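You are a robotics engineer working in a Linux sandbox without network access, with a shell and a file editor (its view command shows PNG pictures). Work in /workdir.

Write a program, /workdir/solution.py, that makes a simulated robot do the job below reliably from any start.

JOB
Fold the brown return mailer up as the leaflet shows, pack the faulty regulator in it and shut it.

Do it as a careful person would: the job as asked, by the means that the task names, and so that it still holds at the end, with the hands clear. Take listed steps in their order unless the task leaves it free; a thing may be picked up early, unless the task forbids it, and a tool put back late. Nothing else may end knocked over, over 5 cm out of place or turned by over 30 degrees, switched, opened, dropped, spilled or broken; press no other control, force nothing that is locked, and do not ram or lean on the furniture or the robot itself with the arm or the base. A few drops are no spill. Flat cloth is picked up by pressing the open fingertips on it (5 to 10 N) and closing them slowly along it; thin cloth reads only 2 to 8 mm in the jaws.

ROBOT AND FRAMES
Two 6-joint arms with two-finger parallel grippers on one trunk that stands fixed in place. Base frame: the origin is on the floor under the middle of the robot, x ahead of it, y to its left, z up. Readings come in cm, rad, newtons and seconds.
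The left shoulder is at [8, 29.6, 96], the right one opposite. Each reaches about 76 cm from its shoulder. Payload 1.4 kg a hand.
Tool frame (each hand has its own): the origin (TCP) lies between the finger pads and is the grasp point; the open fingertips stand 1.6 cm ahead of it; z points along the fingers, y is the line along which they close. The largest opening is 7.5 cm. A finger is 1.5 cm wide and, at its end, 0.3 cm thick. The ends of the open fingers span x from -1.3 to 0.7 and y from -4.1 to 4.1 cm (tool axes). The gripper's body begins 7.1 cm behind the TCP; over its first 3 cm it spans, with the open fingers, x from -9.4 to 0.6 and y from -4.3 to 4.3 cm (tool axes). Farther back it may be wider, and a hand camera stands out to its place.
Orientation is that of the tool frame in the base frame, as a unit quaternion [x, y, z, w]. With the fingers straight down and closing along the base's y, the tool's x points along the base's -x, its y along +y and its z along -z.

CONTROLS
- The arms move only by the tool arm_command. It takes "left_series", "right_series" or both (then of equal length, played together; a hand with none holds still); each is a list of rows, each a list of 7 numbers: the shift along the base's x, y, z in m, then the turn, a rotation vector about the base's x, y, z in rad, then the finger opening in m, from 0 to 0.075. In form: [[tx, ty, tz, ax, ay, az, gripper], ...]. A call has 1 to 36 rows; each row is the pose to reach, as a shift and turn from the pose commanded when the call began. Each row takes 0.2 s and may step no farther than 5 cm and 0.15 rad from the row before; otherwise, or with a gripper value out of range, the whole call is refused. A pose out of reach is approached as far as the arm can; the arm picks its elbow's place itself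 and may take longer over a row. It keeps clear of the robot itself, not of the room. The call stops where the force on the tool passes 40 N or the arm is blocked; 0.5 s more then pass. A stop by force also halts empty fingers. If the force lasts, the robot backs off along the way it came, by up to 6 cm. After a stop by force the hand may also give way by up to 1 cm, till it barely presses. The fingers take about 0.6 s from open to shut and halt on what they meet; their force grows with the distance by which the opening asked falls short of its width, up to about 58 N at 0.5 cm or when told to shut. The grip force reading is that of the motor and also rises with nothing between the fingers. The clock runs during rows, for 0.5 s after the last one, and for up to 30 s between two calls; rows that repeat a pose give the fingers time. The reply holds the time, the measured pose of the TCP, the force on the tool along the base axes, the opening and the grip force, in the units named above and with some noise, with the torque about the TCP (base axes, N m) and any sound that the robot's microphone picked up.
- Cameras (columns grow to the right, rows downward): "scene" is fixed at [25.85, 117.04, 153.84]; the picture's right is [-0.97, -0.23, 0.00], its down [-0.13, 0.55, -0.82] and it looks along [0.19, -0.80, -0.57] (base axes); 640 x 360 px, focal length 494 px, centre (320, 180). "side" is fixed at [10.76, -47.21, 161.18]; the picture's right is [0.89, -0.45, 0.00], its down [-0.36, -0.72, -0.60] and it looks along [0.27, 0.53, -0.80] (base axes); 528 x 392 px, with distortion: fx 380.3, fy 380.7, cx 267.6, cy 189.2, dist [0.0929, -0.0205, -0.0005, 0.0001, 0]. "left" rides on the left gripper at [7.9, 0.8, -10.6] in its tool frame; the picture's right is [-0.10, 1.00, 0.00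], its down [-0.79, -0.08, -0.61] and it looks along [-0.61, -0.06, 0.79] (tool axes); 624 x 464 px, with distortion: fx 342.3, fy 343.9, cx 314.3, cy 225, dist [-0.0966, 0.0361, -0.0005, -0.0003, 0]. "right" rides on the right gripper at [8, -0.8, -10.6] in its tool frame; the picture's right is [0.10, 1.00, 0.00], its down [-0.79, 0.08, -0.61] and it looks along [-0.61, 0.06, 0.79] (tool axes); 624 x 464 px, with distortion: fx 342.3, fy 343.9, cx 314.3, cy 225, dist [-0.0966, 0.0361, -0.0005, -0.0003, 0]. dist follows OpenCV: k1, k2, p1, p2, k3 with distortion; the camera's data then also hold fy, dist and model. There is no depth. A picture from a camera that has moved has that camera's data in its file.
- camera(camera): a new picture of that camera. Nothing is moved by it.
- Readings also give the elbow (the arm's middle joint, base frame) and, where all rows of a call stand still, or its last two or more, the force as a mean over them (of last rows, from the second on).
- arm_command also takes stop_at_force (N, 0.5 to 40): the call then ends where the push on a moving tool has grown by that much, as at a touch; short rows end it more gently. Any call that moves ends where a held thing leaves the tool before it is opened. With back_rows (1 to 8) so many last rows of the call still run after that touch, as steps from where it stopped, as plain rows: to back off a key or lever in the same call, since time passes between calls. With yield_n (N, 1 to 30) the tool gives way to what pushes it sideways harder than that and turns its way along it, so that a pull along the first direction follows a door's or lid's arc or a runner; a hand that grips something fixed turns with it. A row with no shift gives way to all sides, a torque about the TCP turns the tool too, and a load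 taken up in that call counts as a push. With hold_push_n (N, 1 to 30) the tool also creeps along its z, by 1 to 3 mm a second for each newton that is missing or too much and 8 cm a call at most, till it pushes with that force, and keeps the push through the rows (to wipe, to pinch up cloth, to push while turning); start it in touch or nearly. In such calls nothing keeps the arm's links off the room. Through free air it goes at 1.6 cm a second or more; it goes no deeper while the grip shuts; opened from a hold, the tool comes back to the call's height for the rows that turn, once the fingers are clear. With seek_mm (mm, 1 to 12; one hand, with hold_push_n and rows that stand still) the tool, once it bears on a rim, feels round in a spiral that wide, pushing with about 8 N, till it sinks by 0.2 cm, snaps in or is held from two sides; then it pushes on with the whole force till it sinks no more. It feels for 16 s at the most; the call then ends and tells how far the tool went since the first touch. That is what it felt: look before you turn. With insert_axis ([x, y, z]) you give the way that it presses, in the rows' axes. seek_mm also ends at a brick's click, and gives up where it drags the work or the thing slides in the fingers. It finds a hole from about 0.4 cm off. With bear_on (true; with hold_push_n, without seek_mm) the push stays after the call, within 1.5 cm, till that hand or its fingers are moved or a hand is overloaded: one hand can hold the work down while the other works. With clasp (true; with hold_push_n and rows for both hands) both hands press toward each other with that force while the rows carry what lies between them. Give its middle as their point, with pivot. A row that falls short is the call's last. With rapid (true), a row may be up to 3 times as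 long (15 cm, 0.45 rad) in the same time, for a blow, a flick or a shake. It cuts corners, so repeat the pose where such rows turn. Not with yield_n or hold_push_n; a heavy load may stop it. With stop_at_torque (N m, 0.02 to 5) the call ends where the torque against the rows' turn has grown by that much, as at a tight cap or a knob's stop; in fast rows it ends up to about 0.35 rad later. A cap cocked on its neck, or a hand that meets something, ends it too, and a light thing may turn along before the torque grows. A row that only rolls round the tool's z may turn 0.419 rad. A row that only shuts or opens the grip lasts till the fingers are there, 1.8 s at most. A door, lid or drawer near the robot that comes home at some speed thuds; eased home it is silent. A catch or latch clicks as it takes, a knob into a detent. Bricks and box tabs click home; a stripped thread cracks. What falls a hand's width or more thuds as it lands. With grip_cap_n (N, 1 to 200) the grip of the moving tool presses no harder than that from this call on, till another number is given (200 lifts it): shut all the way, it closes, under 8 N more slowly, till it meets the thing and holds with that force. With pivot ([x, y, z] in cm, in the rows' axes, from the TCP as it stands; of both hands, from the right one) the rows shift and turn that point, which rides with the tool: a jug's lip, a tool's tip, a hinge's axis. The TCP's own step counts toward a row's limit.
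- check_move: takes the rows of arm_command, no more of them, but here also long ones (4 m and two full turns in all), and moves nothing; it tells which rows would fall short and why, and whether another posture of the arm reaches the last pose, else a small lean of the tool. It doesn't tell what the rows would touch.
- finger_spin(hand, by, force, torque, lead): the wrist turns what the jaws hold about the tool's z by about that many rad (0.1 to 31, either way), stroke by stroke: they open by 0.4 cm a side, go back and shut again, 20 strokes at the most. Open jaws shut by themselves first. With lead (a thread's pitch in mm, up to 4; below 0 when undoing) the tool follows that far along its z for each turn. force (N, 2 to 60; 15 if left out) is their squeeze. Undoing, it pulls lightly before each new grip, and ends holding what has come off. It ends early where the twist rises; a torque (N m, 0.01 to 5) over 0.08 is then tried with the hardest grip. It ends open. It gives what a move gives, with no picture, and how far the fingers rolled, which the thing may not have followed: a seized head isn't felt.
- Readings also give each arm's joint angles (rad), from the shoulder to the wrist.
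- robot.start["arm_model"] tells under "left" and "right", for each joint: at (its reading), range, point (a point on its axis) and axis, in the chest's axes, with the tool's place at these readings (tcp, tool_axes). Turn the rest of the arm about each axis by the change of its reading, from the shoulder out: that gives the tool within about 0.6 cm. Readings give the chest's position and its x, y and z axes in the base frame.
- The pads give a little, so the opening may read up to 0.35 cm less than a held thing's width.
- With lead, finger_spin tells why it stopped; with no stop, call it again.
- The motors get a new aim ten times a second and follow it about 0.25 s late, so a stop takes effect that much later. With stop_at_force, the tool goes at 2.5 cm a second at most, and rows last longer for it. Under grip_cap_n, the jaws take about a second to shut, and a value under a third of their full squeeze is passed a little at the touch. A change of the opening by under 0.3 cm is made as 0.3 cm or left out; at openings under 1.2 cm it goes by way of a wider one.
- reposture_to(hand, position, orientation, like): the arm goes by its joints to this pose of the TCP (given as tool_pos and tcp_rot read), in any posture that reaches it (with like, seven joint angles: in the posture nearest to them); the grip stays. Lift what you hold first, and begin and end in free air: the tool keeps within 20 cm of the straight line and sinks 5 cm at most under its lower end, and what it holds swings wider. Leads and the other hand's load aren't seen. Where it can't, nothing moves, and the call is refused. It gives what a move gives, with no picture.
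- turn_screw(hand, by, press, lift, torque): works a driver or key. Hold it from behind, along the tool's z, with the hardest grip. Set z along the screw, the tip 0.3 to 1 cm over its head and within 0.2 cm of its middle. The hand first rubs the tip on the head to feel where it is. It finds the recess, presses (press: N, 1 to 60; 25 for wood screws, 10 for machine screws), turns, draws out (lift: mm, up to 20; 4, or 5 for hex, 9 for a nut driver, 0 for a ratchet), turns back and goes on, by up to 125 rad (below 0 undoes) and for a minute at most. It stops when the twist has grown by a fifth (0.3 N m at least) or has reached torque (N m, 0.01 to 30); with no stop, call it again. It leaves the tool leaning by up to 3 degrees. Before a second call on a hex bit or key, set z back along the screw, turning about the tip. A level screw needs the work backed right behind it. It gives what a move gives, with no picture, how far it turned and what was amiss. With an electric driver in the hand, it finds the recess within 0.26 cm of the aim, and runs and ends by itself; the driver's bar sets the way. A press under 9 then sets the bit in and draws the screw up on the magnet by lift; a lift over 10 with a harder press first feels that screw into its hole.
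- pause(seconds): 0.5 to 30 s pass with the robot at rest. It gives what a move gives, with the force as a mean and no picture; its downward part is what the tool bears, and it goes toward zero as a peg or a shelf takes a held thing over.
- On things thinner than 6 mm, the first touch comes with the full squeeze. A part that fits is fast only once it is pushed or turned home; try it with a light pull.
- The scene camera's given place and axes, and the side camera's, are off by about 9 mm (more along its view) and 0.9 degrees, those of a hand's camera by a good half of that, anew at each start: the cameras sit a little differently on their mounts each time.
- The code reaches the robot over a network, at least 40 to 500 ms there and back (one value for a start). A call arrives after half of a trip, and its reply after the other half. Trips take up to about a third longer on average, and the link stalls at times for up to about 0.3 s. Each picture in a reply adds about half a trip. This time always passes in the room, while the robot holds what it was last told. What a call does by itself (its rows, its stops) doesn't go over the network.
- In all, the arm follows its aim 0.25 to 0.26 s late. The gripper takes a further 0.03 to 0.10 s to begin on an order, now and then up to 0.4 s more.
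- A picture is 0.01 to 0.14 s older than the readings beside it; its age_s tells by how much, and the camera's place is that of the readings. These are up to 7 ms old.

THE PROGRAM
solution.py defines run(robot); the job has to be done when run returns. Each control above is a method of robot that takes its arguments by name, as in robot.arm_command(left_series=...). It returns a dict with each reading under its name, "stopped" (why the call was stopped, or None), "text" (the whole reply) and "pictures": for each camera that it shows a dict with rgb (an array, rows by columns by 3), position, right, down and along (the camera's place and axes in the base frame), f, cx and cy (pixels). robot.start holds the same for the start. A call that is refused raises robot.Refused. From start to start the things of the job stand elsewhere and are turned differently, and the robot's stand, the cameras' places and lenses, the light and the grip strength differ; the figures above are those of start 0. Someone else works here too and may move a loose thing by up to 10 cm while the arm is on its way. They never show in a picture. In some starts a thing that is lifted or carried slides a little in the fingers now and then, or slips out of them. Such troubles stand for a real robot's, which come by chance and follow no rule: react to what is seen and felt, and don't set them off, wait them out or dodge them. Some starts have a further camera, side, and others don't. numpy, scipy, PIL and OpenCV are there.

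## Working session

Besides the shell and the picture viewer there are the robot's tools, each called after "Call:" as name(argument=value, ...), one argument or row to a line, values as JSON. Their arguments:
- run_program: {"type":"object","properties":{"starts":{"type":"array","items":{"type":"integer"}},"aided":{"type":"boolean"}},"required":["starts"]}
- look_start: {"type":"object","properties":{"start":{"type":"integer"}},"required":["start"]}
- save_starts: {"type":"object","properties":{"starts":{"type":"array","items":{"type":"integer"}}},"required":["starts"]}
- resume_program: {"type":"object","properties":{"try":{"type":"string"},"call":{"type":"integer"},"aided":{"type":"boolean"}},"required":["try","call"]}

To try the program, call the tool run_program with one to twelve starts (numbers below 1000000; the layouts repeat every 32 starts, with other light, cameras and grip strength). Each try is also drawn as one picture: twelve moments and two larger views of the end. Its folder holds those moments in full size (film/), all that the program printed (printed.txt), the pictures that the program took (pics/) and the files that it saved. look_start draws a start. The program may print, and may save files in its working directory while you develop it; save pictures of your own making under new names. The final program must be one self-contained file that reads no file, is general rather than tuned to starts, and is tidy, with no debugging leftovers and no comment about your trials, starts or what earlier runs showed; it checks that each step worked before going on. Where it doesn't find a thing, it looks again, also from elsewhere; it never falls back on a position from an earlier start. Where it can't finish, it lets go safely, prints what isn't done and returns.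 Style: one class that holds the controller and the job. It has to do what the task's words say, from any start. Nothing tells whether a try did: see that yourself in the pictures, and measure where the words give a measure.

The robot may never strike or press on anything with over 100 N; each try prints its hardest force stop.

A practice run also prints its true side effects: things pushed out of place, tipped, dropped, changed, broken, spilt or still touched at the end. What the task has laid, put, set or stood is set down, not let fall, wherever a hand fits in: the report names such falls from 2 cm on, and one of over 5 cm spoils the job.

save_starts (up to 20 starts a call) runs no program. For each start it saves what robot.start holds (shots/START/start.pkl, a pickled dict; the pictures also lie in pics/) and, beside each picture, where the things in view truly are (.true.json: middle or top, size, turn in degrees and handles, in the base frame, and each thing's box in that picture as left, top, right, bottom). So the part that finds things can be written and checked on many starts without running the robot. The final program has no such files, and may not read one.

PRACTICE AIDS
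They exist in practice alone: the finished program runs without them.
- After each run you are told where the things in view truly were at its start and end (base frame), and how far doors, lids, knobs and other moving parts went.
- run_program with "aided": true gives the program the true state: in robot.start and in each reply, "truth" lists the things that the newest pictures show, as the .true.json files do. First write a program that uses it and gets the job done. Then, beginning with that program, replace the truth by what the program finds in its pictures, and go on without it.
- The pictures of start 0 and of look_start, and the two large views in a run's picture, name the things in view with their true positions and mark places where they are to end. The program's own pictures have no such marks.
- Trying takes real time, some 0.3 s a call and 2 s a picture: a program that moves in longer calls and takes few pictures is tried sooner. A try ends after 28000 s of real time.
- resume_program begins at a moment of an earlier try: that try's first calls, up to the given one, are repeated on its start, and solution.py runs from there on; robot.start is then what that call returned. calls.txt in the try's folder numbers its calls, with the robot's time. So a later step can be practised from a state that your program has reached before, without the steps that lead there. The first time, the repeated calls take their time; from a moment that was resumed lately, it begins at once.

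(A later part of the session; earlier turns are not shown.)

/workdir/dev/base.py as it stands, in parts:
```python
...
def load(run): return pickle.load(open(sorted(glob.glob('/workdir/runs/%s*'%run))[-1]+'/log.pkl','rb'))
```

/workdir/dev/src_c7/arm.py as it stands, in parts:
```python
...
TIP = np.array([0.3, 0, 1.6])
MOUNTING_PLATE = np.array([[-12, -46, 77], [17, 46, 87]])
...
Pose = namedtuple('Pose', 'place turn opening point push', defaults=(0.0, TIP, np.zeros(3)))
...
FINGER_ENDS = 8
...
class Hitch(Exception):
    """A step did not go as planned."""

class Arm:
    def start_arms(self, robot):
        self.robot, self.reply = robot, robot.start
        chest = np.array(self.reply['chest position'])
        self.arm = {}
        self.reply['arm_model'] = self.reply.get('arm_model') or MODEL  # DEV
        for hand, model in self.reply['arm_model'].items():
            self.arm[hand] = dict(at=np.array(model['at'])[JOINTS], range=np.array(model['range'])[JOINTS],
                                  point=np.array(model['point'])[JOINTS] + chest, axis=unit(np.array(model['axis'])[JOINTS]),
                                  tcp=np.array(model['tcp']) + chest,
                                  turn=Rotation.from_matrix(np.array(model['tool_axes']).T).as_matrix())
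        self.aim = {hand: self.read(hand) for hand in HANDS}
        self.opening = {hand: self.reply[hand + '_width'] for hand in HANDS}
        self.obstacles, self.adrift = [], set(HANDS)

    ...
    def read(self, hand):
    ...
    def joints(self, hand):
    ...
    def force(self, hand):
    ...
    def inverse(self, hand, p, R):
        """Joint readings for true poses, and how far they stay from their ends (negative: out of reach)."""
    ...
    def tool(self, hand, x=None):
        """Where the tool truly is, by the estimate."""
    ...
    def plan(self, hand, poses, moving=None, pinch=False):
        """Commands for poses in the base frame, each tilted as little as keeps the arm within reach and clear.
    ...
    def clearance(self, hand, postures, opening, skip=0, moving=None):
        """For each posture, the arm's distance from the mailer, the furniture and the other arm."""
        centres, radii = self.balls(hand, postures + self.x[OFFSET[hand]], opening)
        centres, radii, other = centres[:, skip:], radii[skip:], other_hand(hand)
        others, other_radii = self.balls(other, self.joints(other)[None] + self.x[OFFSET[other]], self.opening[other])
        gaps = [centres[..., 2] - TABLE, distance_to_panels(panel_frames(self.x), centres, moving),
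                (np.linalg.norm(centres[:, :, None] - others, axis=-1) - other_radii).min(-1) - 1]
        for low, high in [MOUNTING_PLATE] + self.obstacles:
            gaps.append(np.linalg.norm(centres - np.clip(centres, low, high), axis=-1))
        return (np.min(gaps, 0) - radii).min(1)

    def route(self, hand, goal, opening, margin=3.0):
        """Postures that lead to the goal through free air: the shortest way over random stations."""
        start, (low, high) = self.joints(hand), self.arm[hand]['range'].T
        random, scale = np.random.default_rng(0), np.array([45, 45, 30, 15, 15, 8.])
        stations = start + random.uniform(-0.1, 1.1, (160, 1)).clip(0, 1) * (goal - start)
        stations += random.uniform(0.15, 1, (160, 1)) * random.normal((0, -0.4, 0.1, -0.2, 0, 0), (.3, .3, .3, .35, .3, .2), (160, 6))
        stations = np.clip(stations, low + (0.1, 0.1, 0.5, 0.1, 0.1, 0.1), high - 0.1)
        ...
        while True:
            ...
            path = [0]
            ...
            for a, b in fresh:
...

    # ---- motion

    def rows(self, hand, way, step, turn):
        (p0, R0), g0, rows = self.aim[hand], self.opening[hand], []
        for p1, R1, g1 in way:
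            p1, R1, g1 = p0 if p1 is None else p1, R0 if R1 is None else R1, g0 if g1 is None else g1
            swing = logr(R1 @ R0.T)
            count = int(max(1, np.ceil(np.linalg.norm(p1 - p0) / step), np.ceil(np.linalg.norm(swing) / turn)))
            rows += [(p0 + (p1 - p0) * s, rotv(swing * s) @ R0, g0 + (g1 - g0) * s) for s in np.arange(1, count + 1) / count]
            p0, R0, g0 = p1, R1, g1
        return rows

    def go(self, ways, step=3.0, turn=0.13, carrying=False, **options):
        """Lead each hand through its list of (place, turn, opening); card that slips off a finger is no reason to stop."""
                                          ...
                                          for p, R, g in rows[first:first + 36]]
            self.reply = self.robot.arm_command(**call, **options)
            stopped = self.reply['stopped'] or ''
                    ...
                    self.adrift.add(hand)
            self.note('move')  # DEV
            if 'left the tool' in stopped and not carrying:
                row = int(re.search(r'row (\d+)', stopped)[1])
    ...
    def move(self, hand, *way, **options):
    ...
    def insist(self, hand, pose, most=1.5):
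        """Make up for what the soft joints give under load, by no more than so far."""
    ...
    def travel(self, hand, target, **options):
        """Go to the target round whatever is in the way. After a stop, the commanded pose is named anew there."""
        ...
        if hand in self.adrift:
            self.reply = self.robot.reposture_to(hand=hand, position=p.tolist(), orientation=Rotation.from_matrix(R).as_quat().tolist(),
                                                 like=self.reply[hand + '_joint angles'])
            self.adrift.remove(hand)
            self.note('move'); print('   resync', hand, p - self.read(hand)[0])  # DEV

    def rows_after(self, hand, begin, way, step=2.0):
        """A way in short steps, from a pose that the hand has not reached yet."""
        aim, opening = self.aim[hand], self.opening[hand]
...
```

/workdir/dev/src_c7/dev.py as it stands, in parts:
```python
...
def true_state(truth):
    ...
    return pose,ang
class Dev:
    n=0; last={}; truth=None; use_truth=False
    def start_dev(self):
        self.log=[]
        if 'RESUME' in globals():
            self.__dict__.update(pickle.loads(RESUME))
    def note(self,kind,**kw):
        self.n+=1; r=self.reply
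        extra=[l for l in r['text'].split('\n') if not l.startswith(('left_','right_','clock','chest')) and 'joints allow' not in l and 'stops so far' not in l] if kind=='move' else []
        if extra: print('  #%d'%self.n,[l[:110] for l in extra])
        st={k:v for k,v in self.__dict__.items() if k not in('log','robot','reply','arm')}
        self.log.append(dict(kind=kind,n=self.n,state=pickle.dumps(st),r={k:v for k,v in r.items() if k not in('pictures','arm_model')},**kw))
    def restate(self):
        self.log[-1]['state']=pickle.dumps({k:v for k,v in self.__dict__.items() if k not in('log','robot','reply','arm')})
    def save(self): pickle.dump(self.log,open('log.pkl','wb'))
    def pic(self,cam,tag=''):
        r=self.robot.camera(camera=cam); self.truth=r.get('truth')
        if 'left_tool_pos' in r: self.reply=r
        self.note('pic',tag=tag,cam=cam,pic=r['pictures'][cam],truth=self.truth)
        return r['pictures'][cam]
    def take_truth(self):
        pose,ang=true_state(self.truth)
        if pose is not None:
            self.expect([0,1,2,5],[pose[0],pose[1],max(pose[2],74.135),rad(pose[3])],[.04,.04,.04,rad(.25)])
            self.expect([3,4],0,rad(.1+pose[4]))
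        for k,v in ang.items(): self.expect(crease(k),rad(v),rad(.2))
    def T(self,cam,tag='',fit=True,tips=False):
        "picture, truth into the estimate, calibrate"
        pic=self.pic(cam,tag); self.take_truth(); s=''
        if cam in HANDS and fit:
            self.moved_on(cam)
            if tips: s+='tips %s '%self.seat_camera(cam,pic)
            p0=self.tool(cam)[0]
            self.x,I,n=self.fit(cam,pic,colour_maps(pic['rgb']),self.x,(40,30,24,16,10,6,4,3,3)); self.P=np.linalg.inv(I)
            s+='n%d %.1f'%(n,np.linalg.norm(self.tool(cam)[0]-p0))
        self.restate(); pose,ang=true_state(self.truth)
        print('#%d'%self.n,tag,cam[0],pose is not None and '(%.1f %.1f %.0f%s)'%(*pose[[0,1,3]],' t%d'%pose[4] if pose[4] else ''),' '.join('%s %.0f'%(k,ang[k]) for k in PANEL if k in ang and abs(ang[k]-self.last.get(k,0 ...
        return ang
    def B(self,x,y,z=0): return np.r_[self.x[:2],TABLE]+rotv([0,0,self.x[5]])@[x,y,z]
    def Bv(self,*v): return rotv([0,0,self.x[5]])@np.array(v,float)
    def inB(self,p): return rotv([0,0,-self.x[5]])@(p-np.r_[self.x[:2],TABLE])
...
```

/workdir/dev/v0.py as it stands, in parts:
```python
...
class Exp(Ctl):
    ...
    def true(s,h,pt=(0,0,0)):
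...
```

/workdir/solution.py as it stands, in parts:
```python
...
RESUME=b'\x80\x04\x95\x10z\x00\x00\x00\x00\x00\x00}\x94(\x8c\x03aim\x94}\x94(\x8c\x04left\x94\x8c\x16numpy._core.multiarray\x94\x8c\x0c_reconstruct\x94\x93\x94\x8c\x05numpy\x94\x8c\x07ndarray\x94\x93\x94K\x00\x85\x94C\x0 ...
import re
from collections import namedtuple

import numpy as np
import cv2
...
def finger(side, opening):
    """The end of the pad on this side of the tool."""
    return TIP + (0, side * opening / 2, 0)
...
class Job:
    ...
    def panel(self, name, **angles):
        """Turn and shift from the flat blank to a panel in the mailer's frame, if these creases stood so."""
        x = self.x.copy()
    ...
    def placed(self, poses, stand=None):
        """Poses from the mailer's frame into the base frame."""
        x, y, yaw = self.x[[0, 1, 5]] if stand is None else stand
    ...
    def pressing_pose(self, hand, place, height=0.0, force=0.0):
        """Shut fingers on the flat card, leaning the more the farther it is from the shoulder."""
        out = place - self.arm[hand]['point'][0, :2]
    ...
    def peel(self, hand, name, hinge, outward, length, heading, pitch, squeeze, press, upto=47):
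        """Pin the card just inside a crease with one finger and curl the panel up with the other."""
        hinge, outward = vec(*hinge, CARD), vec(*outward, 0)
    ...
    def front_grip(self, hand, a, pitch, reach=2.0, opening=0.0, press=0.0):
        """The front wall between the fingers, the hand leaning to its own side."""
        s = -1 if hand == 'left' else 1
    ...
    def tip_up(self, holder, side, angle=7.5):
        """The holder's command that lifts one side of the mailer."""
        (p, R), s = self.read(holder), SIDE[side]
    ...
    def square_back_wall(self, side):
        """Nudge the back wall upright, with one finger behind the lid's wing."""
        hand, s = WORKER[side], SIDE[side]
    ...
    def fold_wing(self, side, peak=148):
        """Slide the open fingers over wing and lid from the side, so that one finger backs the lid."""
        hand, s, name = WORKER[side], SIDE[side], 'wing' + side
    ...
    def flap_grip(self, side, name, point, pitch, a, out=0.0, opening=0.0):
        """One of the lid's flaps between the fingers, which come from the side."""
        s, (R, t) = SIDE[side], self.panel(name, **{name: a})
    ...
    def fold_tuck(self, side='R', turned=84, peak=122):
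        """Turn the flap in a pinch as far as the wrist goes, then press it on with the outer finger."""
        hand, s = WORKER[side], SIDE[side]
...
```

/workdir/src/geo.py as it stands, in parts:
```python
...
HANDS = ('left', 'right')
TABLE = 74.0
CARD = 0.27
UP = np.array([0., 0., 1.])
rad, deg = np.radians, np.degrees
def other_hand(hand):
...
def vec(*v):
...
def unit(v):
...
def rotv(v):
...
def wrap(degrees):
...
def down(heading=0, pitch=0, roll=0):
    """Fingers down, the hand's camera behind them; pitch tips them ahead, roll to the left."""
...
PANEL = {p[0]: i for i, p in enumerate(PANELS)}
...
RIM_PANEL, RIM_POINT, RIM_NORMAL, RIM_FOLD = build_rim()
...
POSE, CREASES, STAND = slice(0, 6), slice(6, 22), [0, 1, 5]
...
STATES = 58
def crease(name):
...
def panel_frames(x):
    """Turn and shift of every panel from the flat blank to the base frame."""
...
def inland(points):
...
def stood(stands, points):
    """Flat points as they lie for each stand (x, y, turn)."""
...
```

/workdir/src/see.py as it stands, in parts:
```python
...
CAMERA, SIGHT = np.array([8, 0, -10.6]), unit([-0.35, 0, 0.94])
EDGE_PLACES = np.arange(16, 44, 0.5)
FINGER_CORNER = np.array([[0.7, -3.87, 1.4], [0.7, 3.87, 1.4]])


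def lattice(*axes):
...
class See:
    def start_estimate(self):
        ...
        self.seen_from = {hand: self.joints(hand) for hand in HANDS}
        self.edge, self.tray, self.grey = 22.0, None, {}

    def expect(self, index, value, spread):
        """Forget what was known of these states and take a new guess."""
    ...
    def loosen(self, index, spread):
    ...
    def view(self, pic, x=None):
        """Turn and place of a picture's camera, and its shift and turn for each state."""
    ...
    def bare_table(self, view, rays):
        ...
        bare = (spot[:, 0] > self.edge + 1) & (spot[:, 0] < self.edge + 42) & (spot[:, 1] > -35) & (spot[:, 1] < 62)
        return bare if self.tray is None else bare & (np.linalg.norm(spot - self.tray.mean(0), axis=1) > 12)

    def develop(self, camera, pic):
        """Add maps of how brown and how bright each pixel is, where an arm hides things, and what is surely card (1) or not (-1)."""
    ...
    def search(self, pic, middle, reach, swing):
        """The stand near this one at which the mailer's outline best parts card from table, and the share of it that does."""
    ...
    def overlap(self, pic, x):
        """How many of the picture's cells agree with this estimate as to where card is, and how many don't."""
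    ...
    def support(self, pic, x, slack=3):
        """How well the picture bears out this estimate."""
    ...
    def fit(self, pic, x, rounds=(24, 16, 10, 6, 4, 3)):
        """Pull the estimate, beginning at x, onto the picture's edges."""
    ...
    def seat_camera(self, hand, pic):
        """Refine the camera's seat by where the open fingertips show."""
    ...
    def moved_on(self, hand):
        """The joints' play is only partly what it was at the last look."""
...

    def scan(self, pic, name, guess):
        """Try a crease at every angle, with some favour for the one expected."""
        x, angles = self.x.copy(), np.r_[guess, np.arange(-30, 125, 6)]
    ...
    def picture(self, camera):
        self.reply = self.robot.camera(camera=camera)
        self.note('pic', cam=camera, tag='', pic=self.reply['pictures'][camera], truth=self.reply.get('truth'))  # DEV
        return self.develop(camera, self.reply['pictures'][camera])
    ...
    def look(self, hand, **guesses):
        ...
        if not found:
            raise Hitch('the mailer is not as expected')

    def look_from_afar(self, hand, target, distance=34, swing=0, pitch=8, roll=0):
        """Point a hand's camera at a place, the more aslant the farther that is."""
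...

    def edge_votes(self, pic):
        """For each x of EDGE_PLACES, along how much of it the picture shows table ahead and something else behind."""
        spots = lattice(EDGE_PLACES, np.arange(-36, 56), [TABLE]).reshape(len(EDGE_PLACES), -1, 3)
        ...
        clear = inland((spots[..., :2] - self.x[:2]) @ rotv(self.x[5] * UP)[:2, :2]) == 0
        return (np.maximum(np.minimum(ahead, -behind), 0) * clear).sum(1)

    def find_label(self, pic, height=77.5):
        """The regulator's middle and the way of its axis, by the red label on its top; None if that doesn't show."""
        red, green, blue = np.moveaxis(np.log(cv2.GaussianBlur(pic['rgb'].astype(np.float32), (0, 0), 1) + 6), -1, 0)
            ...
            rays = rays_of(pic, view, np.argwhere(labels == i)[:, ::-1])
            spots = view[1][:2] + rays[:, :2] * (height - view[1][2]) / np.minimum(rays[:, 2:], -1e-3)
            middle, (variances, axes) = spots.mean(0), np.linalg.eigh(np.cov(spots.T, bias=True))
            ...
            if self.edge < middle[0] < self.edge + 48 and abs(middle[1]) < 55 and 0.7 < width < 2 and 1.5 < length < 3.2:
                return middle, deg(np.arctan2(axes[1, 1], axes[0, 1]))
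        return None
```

```bash
cd /workdir; cat > src/job.py <<'EOF'
SIDE = {'L': -1, 'R': 1}
WORKER = {'L': 'left', 'R': 'right'}
ATTEMPTS = 4
# Corners of the two shut fingertips.
BLADE = np.array([(-1.5, -0.45, 0.3), (-1.5, 0.45, 0.3), (0.6, -0.45, 0.3), (0.6, 0.45, 0.3), (0.6, 0, 1.6), (-0.8, 0, 1.6)])
OUTLINE = RIM_POINT[~RIM_FOLD][::3, :2]
STAND_SCALE = np.array([1, 1, 15.])
TRAY_HALF, CLEAR_DEPTH = np.array([8, 6.5]), 41
# Swing, pitch, roll and distance of the views that tell how an arm misreads itself.
CALIBRATION_VIEWS = ((0, 10, 0, 36), (35, 15, 15, 26), (-35, 20, -20, 24), (0, 35, 0, 24))
SEARCH_PLACES = ((48, -20), (48, 0), (48, 24), (56, -34), (38, -34), (48, 42), (60, 10))


def finger(side, opening):
    """The end of the pad on this side of the tool."""
    return TIP + (0, side * opening / 2, 0)


def backed_off(pose, by):
    return pose._replace(place=pose.place - by * pose.turn[:, 2], push=np.zeros(3))


def shifted(pose, *by):
    return pose._replace(place=pose.place + by)


def change_of(begin, end):
    """From one stand (x, y, turn) to another, turning the shorter way."""
    return np.r_[end[:2] - begin[:2], rad(wrap(deg(end[2] - begin[2])))]


class Job:
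    # ---- the job

    def do_job(self):
        try:
            self.achieve('finding the blank and the regulator', self.survey)
            self.achieve('laying the blank out', self.lay_out)
            self.achieve('measuring the arms against the blank', lambda: self.calibrate(CALIBRATION_VIEWS))
            self.fold('front', 12, 10, self.peel, 'front')
            self.fold('tuck', 11, 9, self.peel, 'tuck')
            self.fold('back', 80, 70, self.fold_back_wall)
            self.fold('front', 48, 42, self.raise_front_wall)
            for side in 'RL':
                for wall in ('front', 'back'):
                    self.fold(wall + 'ear' + side, 80, 65, self.fold_ear, wall, side)
            for side in 'LR':
                self.achieve('rolling in a side wall', lambda: self.roll_in(side), lambda: self.locked(side),
                             ['outer' + side, 'top' + side, 'inner' + side])
            self.achieve('pressing the side walls home', self.press_ridges)
            self.achieve('packing the regulator', self.pack, self.packed)
            self.fold('tuck', 58, 50, self.fold_tuck)
            for side in 'RL':
                self.fold('wing' + side, 25, 20, self.start_wing, side)
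                self.fold('wing' + side, 86, 78, self.fold_wing, side)
            self.fold('lid', 85, 82, self.shut_lid)
            print('The regulator is packed and the mailer is shut.')
        except Unfinished as task:
            print(f'Not done: {task}, and all that comes after it.')
        self.withdraw()

    def achieve(self, task, work, done=None, creases=()):
        """Work until it is done; after a hitch, get clear and take stock of the mailer and of these creases."""
        upset = False
        print('==', task, self.n)  # DEV
        for self.attempt in range(ATTEMPTS):
            try:
                if upset:
                    self.withdraw()
                    self.find_mailer(**{name: self.angle(name) for name in creases})
                    upset = False
                if not (done and done()):
                    work()
                if not done or done():
                    return
                print('   not yet', task, [round(self.angle(name)) for name in creases])  # DEV
            except (Hitch, self.robot.Refused) as hitch:
                print(f'Trouble while {task}: {hitch}')
                self.trouble()  # DEV
                upset = True
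        raise Unfinished(task)

    def fold(self, name, wanted, least, work, *arguments):
        """Work a crease until it rests at the wanted angle; with each attempt a smaller one will do."""
        self.achieve(f'folding the crease "{name}"', lambda: work(*arguments),
                     lambda: self.angle(name) >= np.interp(self.attempt, [0, ATTEMPTS - 1], [wanted, least]), [name])

    def withdraw(self):
        """Let go of everything and park both hands."""
        for hand in sorted(HANDS, key=lambda hand: hand == self.holder):
            for step in (self.release, self.park):
                try:
                    step(hand)
                except (Hitch, self.robot.Refused) as hitch:
                    print(f'Trouble while withdrawing the {hand} hand: {hitch}')

    # ---- the mailer's frame: x along the floor, y toward the lid, z up from the table

    def angle(self, name):
        return deg(self.x[crease(name)])

    def locked(self, side):
        return self.angle('outer' + side) > 78 and self.angle('top' + side) + self.angle('inner' + side) > 155

    def panel(self, name, **angles):
        """Turn and shift from the flat blank to a panel in the mailer's frame, if these creases stood so."""
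        x = self.x.copy()
        x[POSE] = 0, 0, CARD / 2, 0, 0, 0
        for panel, angle in angles.items():
            x[crease(panel)] = rad(angle)
        R, t = panel_frames(x)
        return R[PANEL[name]], t[PANEL[name]]

    def on_panel(self, name, point, **angles):
        R, t = self.panel(name, **angles)
        return R @ point + t

    def placed(self, poses, stand=None):
        """Poses from the mailer's frame into the base frame."""
        x, y, yaw = self.x[STAND] if stand is None else stand
        frame = rotv(yaw * UP)
        return [pose._replace(place=vec(x, y, TABLE) + frame @ pose.place, turn=frame @ pose.turn, push=frame @ pose.push)
                for pose in poses]

    def at(self, *point):
        return vec(*self.x[:2], TABLE) + rotv(self.x[5] * UP) @ point

    def off(self, stand):
        return np.linalg.norm(change_of(self.x[STAND], stand) * STAND_SCALE)

    # ---- finding things

    def survey(self):
        pics = [self.develop(camera, pic) for camera, pic in self.reply['pictures'].items()] if self.attempt == 0 else []
        if pics:
            stand, score = max((self.search(pic, vec(46, 15, 0), 20, 180) for pic in pics), key=lambda found: found[1])
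            print('  start', stand * (1, 1, 57.3), score)  # DEV
            self.expect(STAND, stand, (4, 4, rad(8)))
            for pic in pics:
                self.note_table_edge(pic)
        self.find_mailer()
        self.calibrate(CALIBRATION_VIEWS[:3])
        self.find_regulator()
        self.tray = self.regulator
        corners = stood(self.tray, TRAY_HALF * lattice([-1, 1], [-1, 1]))
        self.obstacles['tray'] = vec(*corners.min(0), TABLE), vec(*corners.max(0), TABLE + 1.4)
        self.obstacles['back of the table'] = vec(self.edge + CLEAR_DEPTH + 3, -60, TABLE), vec(150, 60, TABLE + 26)
        self.park('right')

    def find_mailer(self, **guesses):
        """Look for the mailer, first where it was and then all over the table."""
        for place in [self.at(0, 4, 0)[:2], *SEARCH_PLACES]:
            for hand in HANDS[::1 if place[1] > 0 else -1]:
                try:
                    pic = self.look_from_afar(hand, vec(*place, TABLE + 2), 38)
                except Hitch:
                    continue
                found = self.update(pic, guesses, 14, 40) or self.update(pic, guesses, 24, 180)
                self.compare(hand, guesses)  # DEV
                self.park(hand)
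                if found:
                    return
        raise Hitch('the mailer is not to be seen')

    def calibrate(self, views):
        for hand in HANDS:
            for swing, pitch, roll, distance in views:
                try:
                    pic = self.look_from_afar(hand, self.at(0, 3, 0), distance, swing, pitch, roll)
                except Hitch:
                    continue
                self.seat_camera(hand, pic)
                if self.update(pic, {}, 12, 24, touched=False):
                    self.note_table_edge(pic)
                self.compare(hand, {})  # DEV
            self.park(hand)

    def find_regulator(self):
        """Look for the regulator, first where it was and then all over the table, and again from close above."""
        for place in ([] if self.regulator is None else [self.regulator[:2]]) + list(SEARCH_PLACES):
            hand = 'right' if place[1] < 30 else 'left'
            try:
                pic = self.look_from_afar(hand, vec(*place, TABLE + 2), 36)
                self.note_table_edge(pic)
                found = self.find_label(pic)
                if found is not None:
                    found = self.find_label(self.look_from_afar(hand, vec(*found[:2], LABEL_HEIGHT), 22, pitch=-8))
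            except Hitch:
                continue
            if found is not None:
                self.regulator = found
                self.obstacles['regulator'] = vec(*found[:2] - 4, TABLE), vec(*found[:2] + 4, TABLE + 3.8)
                self.compare_regulator()  # DEV
                return
        raise Hitch('the regulator is not to be seen')

    def overview(self, hand, target=(0, 2, 5), **guesses):
        found = self.update(self.look_from_afar(hand, self.at(*target), 32), guesses, 6, 16)
        self.compare(hand, guesses)  # DEV
        if not found:
            raise Hitch('the mailer is not as expected')

    # ---- common moves

    def approach(self, hand, make, moving=None, pinch=False, **options):
        """Go to the first of the poses and look, again if the mailer has moved; give the commands for the rest."""
        for _ in range(3):
            stand = self.x[STAND]
            self.travel(hand, self.plan(hand, self.placed(make()), moving, pinch)[0], **options)
            self.look(hand)
            if self.off(stand) < 1.5:
                return self.plan(hand, self.placed(make()), moving, pinch)[1:]
        raise Hitch('the mailer keeps moving')

    def park(self, hand):
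        place, heading = (vec(30, 48, 96), 30) if hand == 'left' else (vec(30, -42, 97), -15)
        if np.linalg.norm(self.read(hand)[0] - place) > 4:
            self.travel(hand, (place, down(heading, 15), None))

    def lift_off(self, hand, by=7):
        """Take a pressing hand off the card."""
        p, R = self.read(hand)
        self.move(hand, (p + 0.3 * UP, R, None), (p + 1.5 * UP, R, None), (p + 1.5 * UP - by * R[:, 2], R, None), step=1.5)

    def release(self, hand):
        """Open the fingers a little and draw them back, if they are at the work."""
        (p, R), width = self.read(hand), self.reply[hand + '_width']
        if self.clearance(hand, self.joints(hand)[None], width)[0] < 2:
            opening = min(max(width + 1.5, 3.2), 7.5)
            self.move(hand, (p, R, None), *[(p, R, opening)] * 3, (p - 8 * R[:, 2], R, opening), step=2, grip_cap_n=200)
        if hand == self.holder:
            self.holder = None
            self.look(hand, front=90 if any(map(self.locked, SIDE)) else 62)

    # ---- where the work is done

    def room(self, stands, points):
        """For each stand, how far these points of the flat blank keep from the tray and from the back of the table."""
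        places = stood(stands, points)
        beyond = np.abs((places - self.tray[:2]) @ rotv(self.tray[2] * UP)[:2, :2]) - TRAY_HALF
        tray = np.linalg.norm(np.maximum(beyond, 0), axis=-1) + np.minimum(beyond.max(-1), 0)
        return np.minimum(tray, self.edge + CLEAR_DEPTH - places[..., 0]).min(-1)

    def first_stand(self):
        """Where the long walls are raised: the lid to the left."""
        stands = lattice([max(38, min(self.edge + 17, 44), self.edge + 10)], np.arange(18, 32), [0])
        return stands[np.minimum(self.room(stands, OUTLINE), 5).argmax()]

    def second_stand(self):
        """Where the rest is done: the front wall toward the robot."""
        places = np.arange(12, 30)
        stands = np.c_[np.full(len(places), max(40, self.edge + 8)), places, rad(-90 + np.maximum(places - 14, 0) * 1.5)]
        room = self.room(np.linspace(self.first_stand(), stands, 8), OUTLINE[OUTLINE[:, 1] < 6]).min(0)
        return stands[np.minimum(room, 2).argmax()]

    def lay_out(self, within=2.2):
        goal = self.first_stand()
        print('  goal', goal, self.second_stand(), 'edge', self.edge)  # DEV
        for _ in range(16):
            if self.off(goal) < within + self.attempt:
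                return
            self.drag(self.next_stroke(goal))
        raise Hitch('the blank does not follow')

    def next_stroke(self, goal):
        """The first leg of the shortest way to the goal that keeps the blank on the table, within reach and clear of things."""
        start = self.x[STAND]
        short = change_of(start, goal)
        changes = np.array([short, short - (0, 0, np.sign(short[2]) * 2 * np.pi)])
        way, share, x, y = lattice([0, 1], np.linspace(0, 1, 5), np.arange(-12, 13, 3), np.arange(-12, 13, 3)).T
        whole = changes[way.astype(int)]
        first = whole * share[:, None] + np.c_[x, y, 0 * x]
        stands = start + np.concatenate([np.linspace(0, first, 8), np.linspace(first, whole, 8)])
        middles = stood(stands, np.array([[0, 4.5]]))[..., 0, :]
        faults = (np.maximum(2 - self.room(stands, OUTLINE), 0) + np.maximum(self.edge + 10 - middles[..., 0], 0)
                  + np.maximum(np.linalg.norm(middles - (8, 0), axis=-1) - 46, 0) * 0.2)
        lengths = np.linalg.norm(np.array([first, whole - first]) * STAND_SCALE, axis=-1)
        cost = 0.98 * lengths[0] + lengths[1] + 8 * (faults.reshape(2, 8, -1).mean(1) * lengths).sum(0) / 10
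        return first[np.where((lengths[0] > 2.5) | (lengths[1] < 0.01), cost, np.inf).argmin()]

    def pressing_pose(self, hand, place, height=0.0, force=0.0):
        """Shut fingers on the flat card, leaning the more the farther it is from the shoulder."""
        out = place - self.arm[hand]['point'][0, :2]
        pitch = np.interp(np.linalg.norm(out), [42, 50, 58], [12, 20, 30])
        return Pose(vec(*place, TABLE + CARD + height), down(deg(np.arctan2(out[1], out[0])), pitch),
                    point=vec(0.6, 0, 1.6), push=-force * UP)

    def finger_paths(self, change):
        """The share of this change that one stroke can make, and the path of each hand's fingertip."""
        stand, spots = self.x[STAND], lattice(np.arange(-20, 21, 1.5), np.arange(-10, 27, 1.5))
        spots = spots[inland(spots) > 1.6]
        for share in (1.4, 1.2, 1, 0.8, 0.65, 0.5, 0.4, 0.3, 0.2, 0.1):
            paths = stood(stand + np.outer(np.linspace(0, share, 10), change), spots)
            slipped = stood(stand + np.outer(np.linspace(0, share, 10), change) / 2, spots)
            slipped = (slipped - stand[:2]) @ rotv(stand[2] * UP)[:2, :2]
            usable = (inland(slipped).min(0) > 1.2) & (paths[..., 0].min(0) > self.edge + 2)
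            reach = [np.linalg.norm(paths - self.arm[hand]['point'][0, :2], axis=-1) for hand in HANDS]
            left, right = (np.flatnonzero(usable & (far.max(0) < 57) & (far.min(0) > 27)) for far in reach)
            apart = np.linalg.norm(spots[left, None] - spots[right], axis=-1)
            abreast = (paths[..., 1][:, left, None] - paths[..., 1][:, None, right]).min(0)
            score = np.minimum(apart, 24) + 0.2 * np.minimum(abreast, 20) - 0.1 * (reach[0].max(0)[left, None] + reach[1].max(0)[right])
            score[(apart < 17) | (abreast < 10)] = -np.inf
            if score.size and np.isfinite(score.max()):
                i, j = np.unravel_index(score.argmax(), score.shape)
                return change * share, {'left': paths[:, left[i]], 'right': paths[:, right[j]]}
        middle = self.at(0, 4.5, 0)[:2]
        change = np.r_[5 * unit((self.edge + 10, 10) - middle), 0]
        return change, {'left' if middle[1] > 0 else 'right': np.linspace(middle, middle + change[:2], 10)}

    def drag(self, change, force=7):
        """One stroke with fingertips pressed on the blank, which follows about two thirds of the way."""
        stand, (change, paths), ways = self.x[STAND], self.finger_paths(change), {}
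        print('  drag', change * (1, 1, 57.3), *(path[0] for path in paths.values()))  # DEV
        for hand in HANDS:
            self.park(hand) if hand not in paths or self.clearance(hand, self.joints(hand)[None], 7.5)[0] < 30 else None
        for hand, path in paths.items():
            poses = [self.pressing_pose(hand, path[0], height, push) for height, push in ((5, 0), (0.8, 0), (0, 4), (0, force))]
            poses += [self.pressing_pose(hand, place, 0, force) for place in path[1:]]
            above, *ways[hand] = self.plan(hand, poses + [self.pressing_pose(hand, path[-1], height) for height in (0.6, 5)], 'floor')
            self.travel(hand, above)
        self.look(hand)
        if self.off(stand) > 1.5:
            return
        self.go({hand: way[:-2] for hand, way in ways.items()}, step=1.5)
        self.go({hand: way[-2:] for hand, way in ways.items()}, step=2)
        self.expect(STAND, stand + 0.67 * change, (2, 2, rad(8)))
        for hand in HANDS:
            self.park(hand)
        self.overview('left', (0, 4, 0))

    # ---- front and back walls

    def peel(self, name, upto=48):
        """Pin the card just inside a crease with one finger and curl the panel up with the other."""
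        hinge, s, length = (vec(-3.5, -5.645, CARD), -1, 5.3) if name == 'front' else (vec(-3, 21.92, CARD), 1, 4.7)
        hand, outward, wide = 'left', vec(0, s, 0), length + 1.9
        squeeze, press = 12 + self.attempt, 26 + 2 * self.attempt

        def pose(roll, opening, height=0.0, push=0 * UP, span=length + 1):
            return Pose(hinge - outward + height * UP, down(0, 12, s * roll), opening, vec(0.5, -s * (span / 2 + 0.1), 1.6), push)
        poses = [pose(-3, wide, 3, span=wide), pose(-3.5, wide, 0, -5 * UP, wide), pose(-3.5, wide, 0, -press * UP)]
        poses += [pose(roll, length - 0.4, 0, -press * UP - (squeeze - 9) * outward * (roll >= 0))
                  for roll in np.r_[-3.5, 0, 2, 4, np.linspace(8, upto, 8)]]
        poses += [pose(upto, 7.5, 0, -5 * UP, 7.5), pose(upto, 7.5, 1, span=7.5), pose(upto / 2, 7.5, 7, span=7.5)]
        self.lay_out(6)
        touch, pin, pinch, *way = self.approach(hand, lambda: poses, name, grip_cap_n=squeeze)
        self.move(hand, touch, touch, pin, step=0.6)
        self.move(hand, *[pinch] * 6)
        self.move(hand, *way[:-3], *[way[-4]] * 5)
        self.peek(hand)  # DEV
        self.move(hand, *way[-3:], step=1.5, grip_cap_n=200)
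        self.look(hand, **{name: 18})

    def pin_floor(self, hand, place, turn, force=18):
        touch = Pose(vec(*place, CARD), turn, push=-4 * UP)
        above, *way = self.approach(hand, lambda: [backed_off(touch, 8), backed_off(touch, 1), touch, touch, touch._replace(push=-force * UP)])
        self.move(hand, above, step=2)
        self.move(hand, *way, step=0.6)

    def fold_back_wall(self):
        """Get under the tuck, swing lid and wall up and over, and keep them there while the crease sets."""
        worker, holder = HANDS

        def pose(a, y=10.1, lean=55, force=0.0):
            panel = 'tuck' if y > 21.92 else 'lid' if y > 10.965 else 'back'
            R, t = self.panel(panel, back=a, lid=min(a, np.interp(y, [11, 24], [0, 12])))
            return Pose(R @ (-3, y, -np.interp(a, [120, 170], [0.5, 0.2])) + t, down(0, 15, -lean), push=force * R[:, 2])

        def poses():
            rest = self.angle('back')
            way = [pose(a, 5.645 + np.interp(a, [0, 40, 65, 115], [19.6, 18.3, 18, 4.5]), np.interp(a, [50, 70, 110, 150], [45, 55, 50, 30]),
                        np.interp(a, [60, 115, 150], [0, 5, 10])) for a in np.arange(6, 157, 5) if a > min(rest, 90) - 12]
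            if rest < 15:
                edge = self.on_panel('tuck', (-3, 26.6, 0))[1]
                way[:0] = [Pose(vec(-3, edge + ahead, height), down(0, 15, -45)) for ahead, height in ((3, 5), (1.2, 1.3), (-0.3, 0.5))]
            else:
                way[:0] = [shifted(way[0], 0, 5, 0)]
            way += [pose(165, lean=27, force=11), pose(176, lean=25, force=12)]
            way += [pose(a, lean=lean) for a, lean in ((155, 30), (140, 38), (125, 45), (110, 52), (95, 55), (80, 55))]
            return way + [Pose(vec(-3, 14, 6), down(0, 15, -55))]
        if self.angle('back') < 15:
            self.lay_out(6)
        self.approach(worker, poses, 'back')
        stand = self.x[STAND]
        self.pin_floor(holder, (-1, -4), down(0, 20, 55))
        if self.off(stand) > 2:
            raise Hitch('the mailer has moved')
        way = self.plan(worker, self.placed(poses()), 'back')[1:]
        self.move(worker, *way[:-9])
        self.lift_off(holder, 12)
        self.move(worker, *way[-9:-7])
        self.wait(20)
        self.peek(worker)  # DEV
        self.move(worker, *way[-7:])
        self.expect(crease('back'), rad(89), rad(5))
        self.park(holder)
        self.overview(worker, (0, 3, 8), back=89, lid=0, tuck=self.angle('tuck'), backearL=-30, backearR=-30)

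    def front_grip(self, hand, a, pitch, reach=2.0, opening=0.0, press=0.0):
        """The front wall between the fingers, the hand leaning to its own side."""
        s = -1 if hand == 'left' else 1
        R, t = self.panel('front', front=a)
        turn = R @ self.panel('front', front=90)[0].T @ down(90 + s * 90, pitch)
        return Pose(R @ (s * 3.5, -5.645 - reach, 0) + t, turn, opening, push=-press * UP)

    def check_pinch(self, hand):
        print('   pinch', self.reply[hand + '_width'])  # DEV
        if not 0.08 < self.reply[hand + '_width'] < 0.6:
            raise Hitch('the fingers did not take the card')

    def raise_front_wall(self, hand='right'):
        """Slide one finger under the front wall, pinch it and turn it past upright."""
        def pose(a, reach=2.3, opening=0.0, press=0.0):
            return self.front_grip('left', a, 32, reach, opening, press)

        def poses():
            begin = pose(40, opening=4)
            if self.angle('front') < 28:
                low = begin._replace(place=vec(-3.5, -9.0, 0.35), point=finger(-1, 4))
                way = [shifted(low, 0, -3.5, 4), shifted(low, 0, -3, 0), low]
                way += [Pose(low.place + (begin.place - low.place) * k, low.turn, 4 - 4 * k, finger(-1, 4 - 4 * k)) for k in np.linspace(0.2, 1, 5)]
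            else:
                way = [pose(40, 9, 4), begin]
            way += [pose(40)] * 3 + [pose(a, press=5) for a in np.linspace(45, 102, 9)]
            return way + [pose(a) for a in (90, 75, 62)] + [pose(62, opening=3.5)] * 3 + [pose(62, 9, 3.5)]
        self.park(other_hand(hand))
        way = self.approach(hand, poses, 'front', True)
        self.move(hand, *way[:-16], step=1.5)
        self.check_pinch(hand)
        self.move(hand, *way[-16:-7], step=1.5)
        self.wait(8)
        self.peek(hand)  # DEV
        self.move(hand, *way[-7:], step=1.5)
        self.look(hand, front=57)

    def hold_front(self, hand, pitch=25):
        """Pinch the front wall, set it upright and press the mailer on the table at its second stand."""
        if self.holder == hand:
            return
        self.release(other_hand(hand))
        self.park(other_hand(hand))
        goal = self.second_stand()

        def poses():
            rest, wide = max(self.angle('front'), 62), np.interp(self.angle('front'), [62, 85], [4, 3.2])
            way = [self.front_grip(hand, rest, pitch, *grip) for grip in ((10, wide), (6, wide), (2, wide), (2, 0), (2, 0), (2, 0))]
            way += [self.front_grip(hand, a, pitch, press=press) for a, press in zip(np.linspace(rest, 91, 5), np.linspace(4, 14, 5))]
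            if self.off(goal) < 3:
                return way
            change, held = change_of(self.x[STAND], goal), self.front_grip(hand, 91, pitch)
            change[:2] = change[:2] @ rotv(self.x[5] * UP)[:2, :2]
            lifted = [self.placed([shifted(held, 0, 0, 0.8)], share * change)[0] for share in np.linspace(0, 1, 14)]
            return way[:-2] + [shifted(pose, 0, 0, -TABLE) for pose in lifted + self.placed([held, way[-1]], change)]
        way = self.approach(hand, poses, 'front' if self.off(goal) < 3 else 'floor', True)
        self.move(hand, *way[:5], step=1.5)
        self.check_pinch(hand)
        self.holder = hand
        if self.off(goal) >= 3:
            self.expect(STAND, goal, (0.7, 0.7, rad(3)))
        self.expect(crease('front'), rad(91), rad(2))
        self.move(hand, *way[5:], step=1.5, turn=0.08, carrying=True)
        self.overview(other_hand(hand))

    # ---- ears and side walls

    def fold_ear(self, wall, side):
        hand, s, name = WORKER[side], SIDE[side], wall + 'ear' + side

        def pose(a, behind=0.0):
            R, t = self.panel(name, **{name: a})
            if wall == 'front':
                turn = down(90, 20, s * np.interp(a, [30, 120], [40, 30]))
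            else:
                turn = down(90 - s * np.interp(a, [0, 90], [0, 25]), np.interp(a, [-30, 20, 110, 145], [5, 5, 3, 15]), s * 54)
            offset = ((BLADE - TIP) @ turn.T @ R[:, 2]).max() + CARD / 2 + behind
            return Pose(R @ (s * 12.7, -7.7 if wall == 'front' else 7.7, -offset) + t, turn, push=2 * R[:, 2])

        def poses():
            rest = self.angle(name)
            begin, end = pose(rest, 1.5), pose(70)
            if wall == 'back' and rest < 20:
                begin = pose(rest)._replace(place=self.on_panel(name, (s * 14.1, 7.7, 0)) + (-1.5 * s, 2, 0))
                rest = max(rest, 0)
            way = map(pose, np.linspace(rest, 152 + 3 * self.attempt, 14))
            return [backed_off(begin, 4), begin, *way, pose(115), pose(90), end, backed_off(end, 6)]
        self.hold_front(other_hand(hand))
        way = self.approach(hand, poses, name)
        self.move(hand, *way[:-4])
        self.wait(8)
        self.peek(hand)  # DEV
        self.move(hand, *way[-4:])
        self.look(hand, **{name: 90}, **({'back': self.angle('back')} if wall == 'back' else {}))

    def square_back_wall(self, side):
        """Nudge the back wall upright, with one finger behind the lid's wing."""
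        hand, s = WORKER[side], SIDE[side]

        def pose(a, behind=0.0):
            place = self.on_panel('wing' + side, (s * 8.8, 16, -CARD / 2 - behind), back=a)
            return Pose(place, down(90 + s * 90, 60), 6.0, finger(-s, 6.0))

        def poses():
            begin, end = pose(self.angle('back'), 2), pose(88, 2)
            return [backed_off(begin, 8), begin, pose(self.angle('back')), pose(95), end, backed_off(end, 8)]
        way = self.approach(hand, poses, 'back')
        self.move(hand, *way[:-2], step=1.5)
        self.wait(5)
        self.move(hand, *way[-2:], step=2)
        self.look(hand, back=90)

    def tip_up(self, holder, side, angle=7.5):
        """The holder's command that lifts one side of the mailer."""
        (p, R), s = self.read(holder), SIDE[side]
        pivot = self.at(-s * 9.3, 0, 0)
        turn = rotv(-s * rad(angle) * (self.at(0, 1, 0) - self.at(0, 0, 0)))
        return pivot + turn @ (p - pivot) + 0.3 * UP, turn @ R, None

    def roll_in(self, side):
        """Get under a side, raise it, roll its inner wall over the ears and slide that down till the tabs click."""
        hand, holder, s = WORKER[side], other_hand(WORKER[side]), SIDE[side]
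        outer, top, inner = (name + side for name in ('outer', 'top', 'inner'))

        def pose(a, bend, opening=0.0, force=3.0, behind=0.0, reach=3.0):
            R, t = self.panel(inner, **{outer: a, top: max(bend - 20, 0) / 2, inner: bend - max(bend - 20, 0) / 2})
            place = R @ (s * (15.305 + reach), -1.3, -CARD / 2 - behind) + t
            lean = np.interp(a + bend, [50, 110, 180, 225], [48, 22, 18, 0])
            return Pose(np.maximum(place, (-99, -99, 1.2)), down(90, 24, s * lean), opening, finger(s, opening), force * R[:, 2])

        def poses():
            rest, bend = self.angle(outer), np.clip(self.angle(top) + self.angle(inner), 0, 120)
            way = [pose(a, bend + 7 * min(a / 15, 1), np.interp(a, [50, 90], [0, 3]), 1.5, np.interp(a, [0, 30], [1.5, 0.3]), np.interp(a, [20, 60], [4, 3]))
                   for a in np.linspace(np.clip(rest, 12, 85), 90, 15)]
            if rest < 15:
                begin = Pose(self.on_panel(inner, (s * 22, -1.3, 0)) * (1, 1, 0) + 1.2 * UP, down(90, 24, s * 48))
                way[:0] = [shifted(begin, 0, 0, 4), begin, shifted(begin, -s * 2.7, 0, 0)]
            else:
                begin = pose(min(rest, 85), bend, way[0].opening, 0, 2)
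                way[:0] = [backed_off(begin, 5), begin]
            way += [pose(90, b, np.interp(b, [20, 60], [3, 4.2]), 4, 0.2, np.interp(b, [90, 135], [3, 3.8]))
                    for b in np.linspace(max(bend + 10, 35), 135, 11)]
            way += [Pose(vec(s * (9.5 - opening / 2), -1.3, height), down(90, 24, 0), opening)
                    for opening, height in ((3.7, 2.2), (3.2, 1.5), (2.7, 1.1), (2.3, 1.1), (1.9, 1.2), (1.5, 1.3), (1.5, 2.2))]
            return way + [Pose(vec(s * 9, -1.3, height), down(90, 24, 0), 0.75, push=-force * UP) for height, force in ((2.2, 0), (2.2, 12), (1.2, 12))]
        self.hold_front(holder)
        if not any(map(self.locked, SIDE)):
            self.square_back_wall(side)
        *way, pinch, press, slide = self.approach(hand, poses, outer)
        if self.angle(outer) < 15:
            held = *self.aim[holder], None
            self.go({holder: [self.tip_up(holder, side)], hand: [way.pop(0)]}, step=1)
            self.move(hand, way.pop(0), step=1)
            self.move(holder, held, step=0.5)
        self.clicks = 0
        self.move(hand, *way)
        self.peek(hand)  # DEV
        for name in (outer, top, inner):
            self.expect(crease(name), rad(90), rad(5))
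        self.move(hand, *[pinch] * 3)
        self.move(hand, press, slide, slide, step=0.15)
        self.peek(hand)  # DEV
        if not self.clicks:
            self.release(holder)
            self.peek(hand)  # DEV
        if not self.clicks:
            self.move(hand, (*pinch[:2], 1.5), (*pinch[:2], 1.5), *[pinch] * 3)
            self.move(hand, press, slide, (slide[0] - 0.5 * UP, *slide[1:]), step=0.15)
            self.peek(hand)  # DEV
        self.release(hand)
        self.overview(hand, (s * 6, 0, 3), **{outer: 90, top: 85, inner: 95})

    def press_ridges(self):
        """Flatten the tops of the side walls, so that the lid lies on them."""
        for side in 'RL':
            hand, touch = WORKER[side], Pose(vec(SIDE[side] * 8.75, 0, 5.6), down(90, 24, 0), push=-3 * UP)
            for each in HANDS:
                self.release(each)
            self.park(other_hand(hand))
            poses = [backed_off(touch, 5), backed_off(touch, 1), touch, touch, *[touch._replace(push=-18 * UP)] * 3]
            self.move(hand, *self.approach(hand, lambda: poses, 'outer' + side), step=0.6)
            self.wait(10)
            self.lift_off(hand)

    # ---- packing

    def regulator_in_mailer(self):
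        x, y, turn = change_of(self.x[STAND], self.regulator)
        return np.r_[vec(x, y) @ rotv(self.x[5] * UP)[:2, :2], wrap(2 * deg(turn)) / 2]

    def packed(self):
        return (np.abs(self.regulator_in_mailer() - (0, 0.7, 0)) < (1.8, 1.9, 35)).all()

    def regulator_grips(self, hand):
        """Poses for taking the regulator across its round body and for setting it down, chosen for their reach."""
        def rating(grips):
            take, put = grips
            poses = [take, backed_off(take, 6), *self.placed([put, shifted(put, 0, -1, 6.5)])]
            q, margin = self.inverse(hand, np.array([p.place - p.turn @ TIP for p in poses]), np.array([p.turn for p in poses]))
            return min(margin.min(), 0.4) + 0.1 * min(self.clearance(hand, q[2:], 6.5, FINGER_ENDS).min(), 1.5) - abs(put.turn[0, 1]) / 7
        return max(((Pose(vec(*self.regulator[:2], TABLE + 1.3), down(deg(self.regulator[2]) + turned + skew, pitch), 7.5),
                     Pose(vec(0, 0.3, 1.17), down(180 + skew, pitch)))
                    for turned, skew, pitch in lattice([0, 180], [-25, -12, 0, 12, 25], [20, 28, 36])), key=rating)

    def pack(self, hand='right'):
        self.park(other_hand(hand))
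        self.overview(hand)
        self.find_regulator()
        if self.packed():
            return
        for _ in range(3):
            take, put = self.regulator_grips(hand)
            self.travel(hand, self.plan(hand, [shifted(take, 0, 0, 8)], None, True)[0])
            found = self.find_label(self.picture(hand))
            print('   label', found, self.regulator)  # DEV
            if found is not None and np.linalg.norm(found[:2] - self.regulator[:2]) < 1.2:
                break
            self.find_regulator()
        else:
            raise Hitch('the regulator keeps moving')
        del self.obstacles['regulator']
        over = shifted(put, 0, -1.3, 6.5)
        outside = [over._replace(place=vec(17, -1.3, height)) for height in (4.3, 7.7)] + [over]
        inside = (np.abs(self.regulator_in_mailer()[:2]) < (9, 5.6)).all()
        poses = [shifted(take, 0, 0, height) for height in (3, 0)] + [shifted(take, 0, 0, 1 if inside else 3)._replace(opening=0)]
        poses += self.placed(([] if inside else outside) + [shifted(put, 0, 0, 2), put._replace(push=-4 * UP), over])
        near, at, *way, laid, clear = self.plan(hand, poses, None, True)
        self.move(hand, near, at, at, step=1.5)
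        self.move(hand, *[(None, None, 0)] * 4)
        print('   grip', self.reply[hand + '_width'])  # DEV
        if not 4.5 < self.reply[hand + '_width'] < 5.6:
            raise Hitch('the fingers did not take the regulator by its body')
        self.move(hand, *way, carrying=True, step=2.5, turn=0.1)
        self.peek(hand)  # DEV
        self.move(hand, laid, laid, step=0.6, carrying=True)
        p, R = self.read(hand)
        self.move(hand, *[(p, R, 6.6)] * 4, (p + 2 * UP, R, 6.6), (*clear[:2], 6.6), step=1.5)
        self.regulator = self.x[STAND]
        self.find_regulator()
        del self.obstacles['regulator']

    # ---- the lid

    def flap_grip(self, side, name, point, pitch, a, out=0.0, opening=0.0):
        """One of the lid's flaps between the fingers, which come from the side."""
        s, (R, t) = SIDE[side], self.panel(name, **{name: a})
        turn = R @ self.panel(name, back=90, lid=0, **{name: 0})[0].T @ down(90 + s * 90, pitch)
        return backed_off(Pose(R @ (s * point[0], point[1], 0) + t, turn, opening), out)

    def fold_tuck(self, side='R', turned=84):
        """Turn the flap in a pinch as far as the wrist goes, then press it on with the outer finger."""
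        hand, s, peak = WORKER[side], SIDE[side], 122 + 4 * self.attempt

        def grip(*where):
            return self.flap_grip(side, 'tuck', (4.5, 24.7), 80, *where)

        def press(a, opening=3.2, force=0.0):
            R, t = self.panel('tuck', tuck=a)
            return Pose(R @ (s * 5.5, 24.8, -CARD / 2) + t, grip(turned).turn, opening, vec(0.7, -s * opening / 2, 0.6), force * R[:, 2])

        def poses():
            rest = min(self.angle('tuck'), turned)
            way = [grip(rest, out, opening) for out, opening in ((8, 4), (4, 4), (0, 4), (0, 0), (0, 0), (0, 0))]
            way += [grip(a)._replace(push=vec(0, 2, -2)) for a in np.linspace(rest + 8, turned, 8)]
            way += [press(turned + 2 * opening, opening, 8) for opening in np.linspace(1.2, 3.2, 5)]
            way += [press(a, force=8) for a in np.linspace(turned + 12, peak, 6)]
            return way + [press(108, force=5), press(90, force=3), press(60), backed_off(press(60), 6)]
        self.hold_front(other_hand(hand), 45)
        way = self.approach(hand, poses, 'lid', True)
        self.move(hand, *way[:5], step=2)
        self.check_pinch(hand)
        self.move(hand, *way[5:-4], step=2)
        self.insist(hand, *self.placed([press(peak)]))
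        self.wait(8)
        self.peek(hand)  # DEV
        self.move(hand, *way[-4:], step=2)
        self.look(hand, tuck=68, lid=self.angle('lid'))

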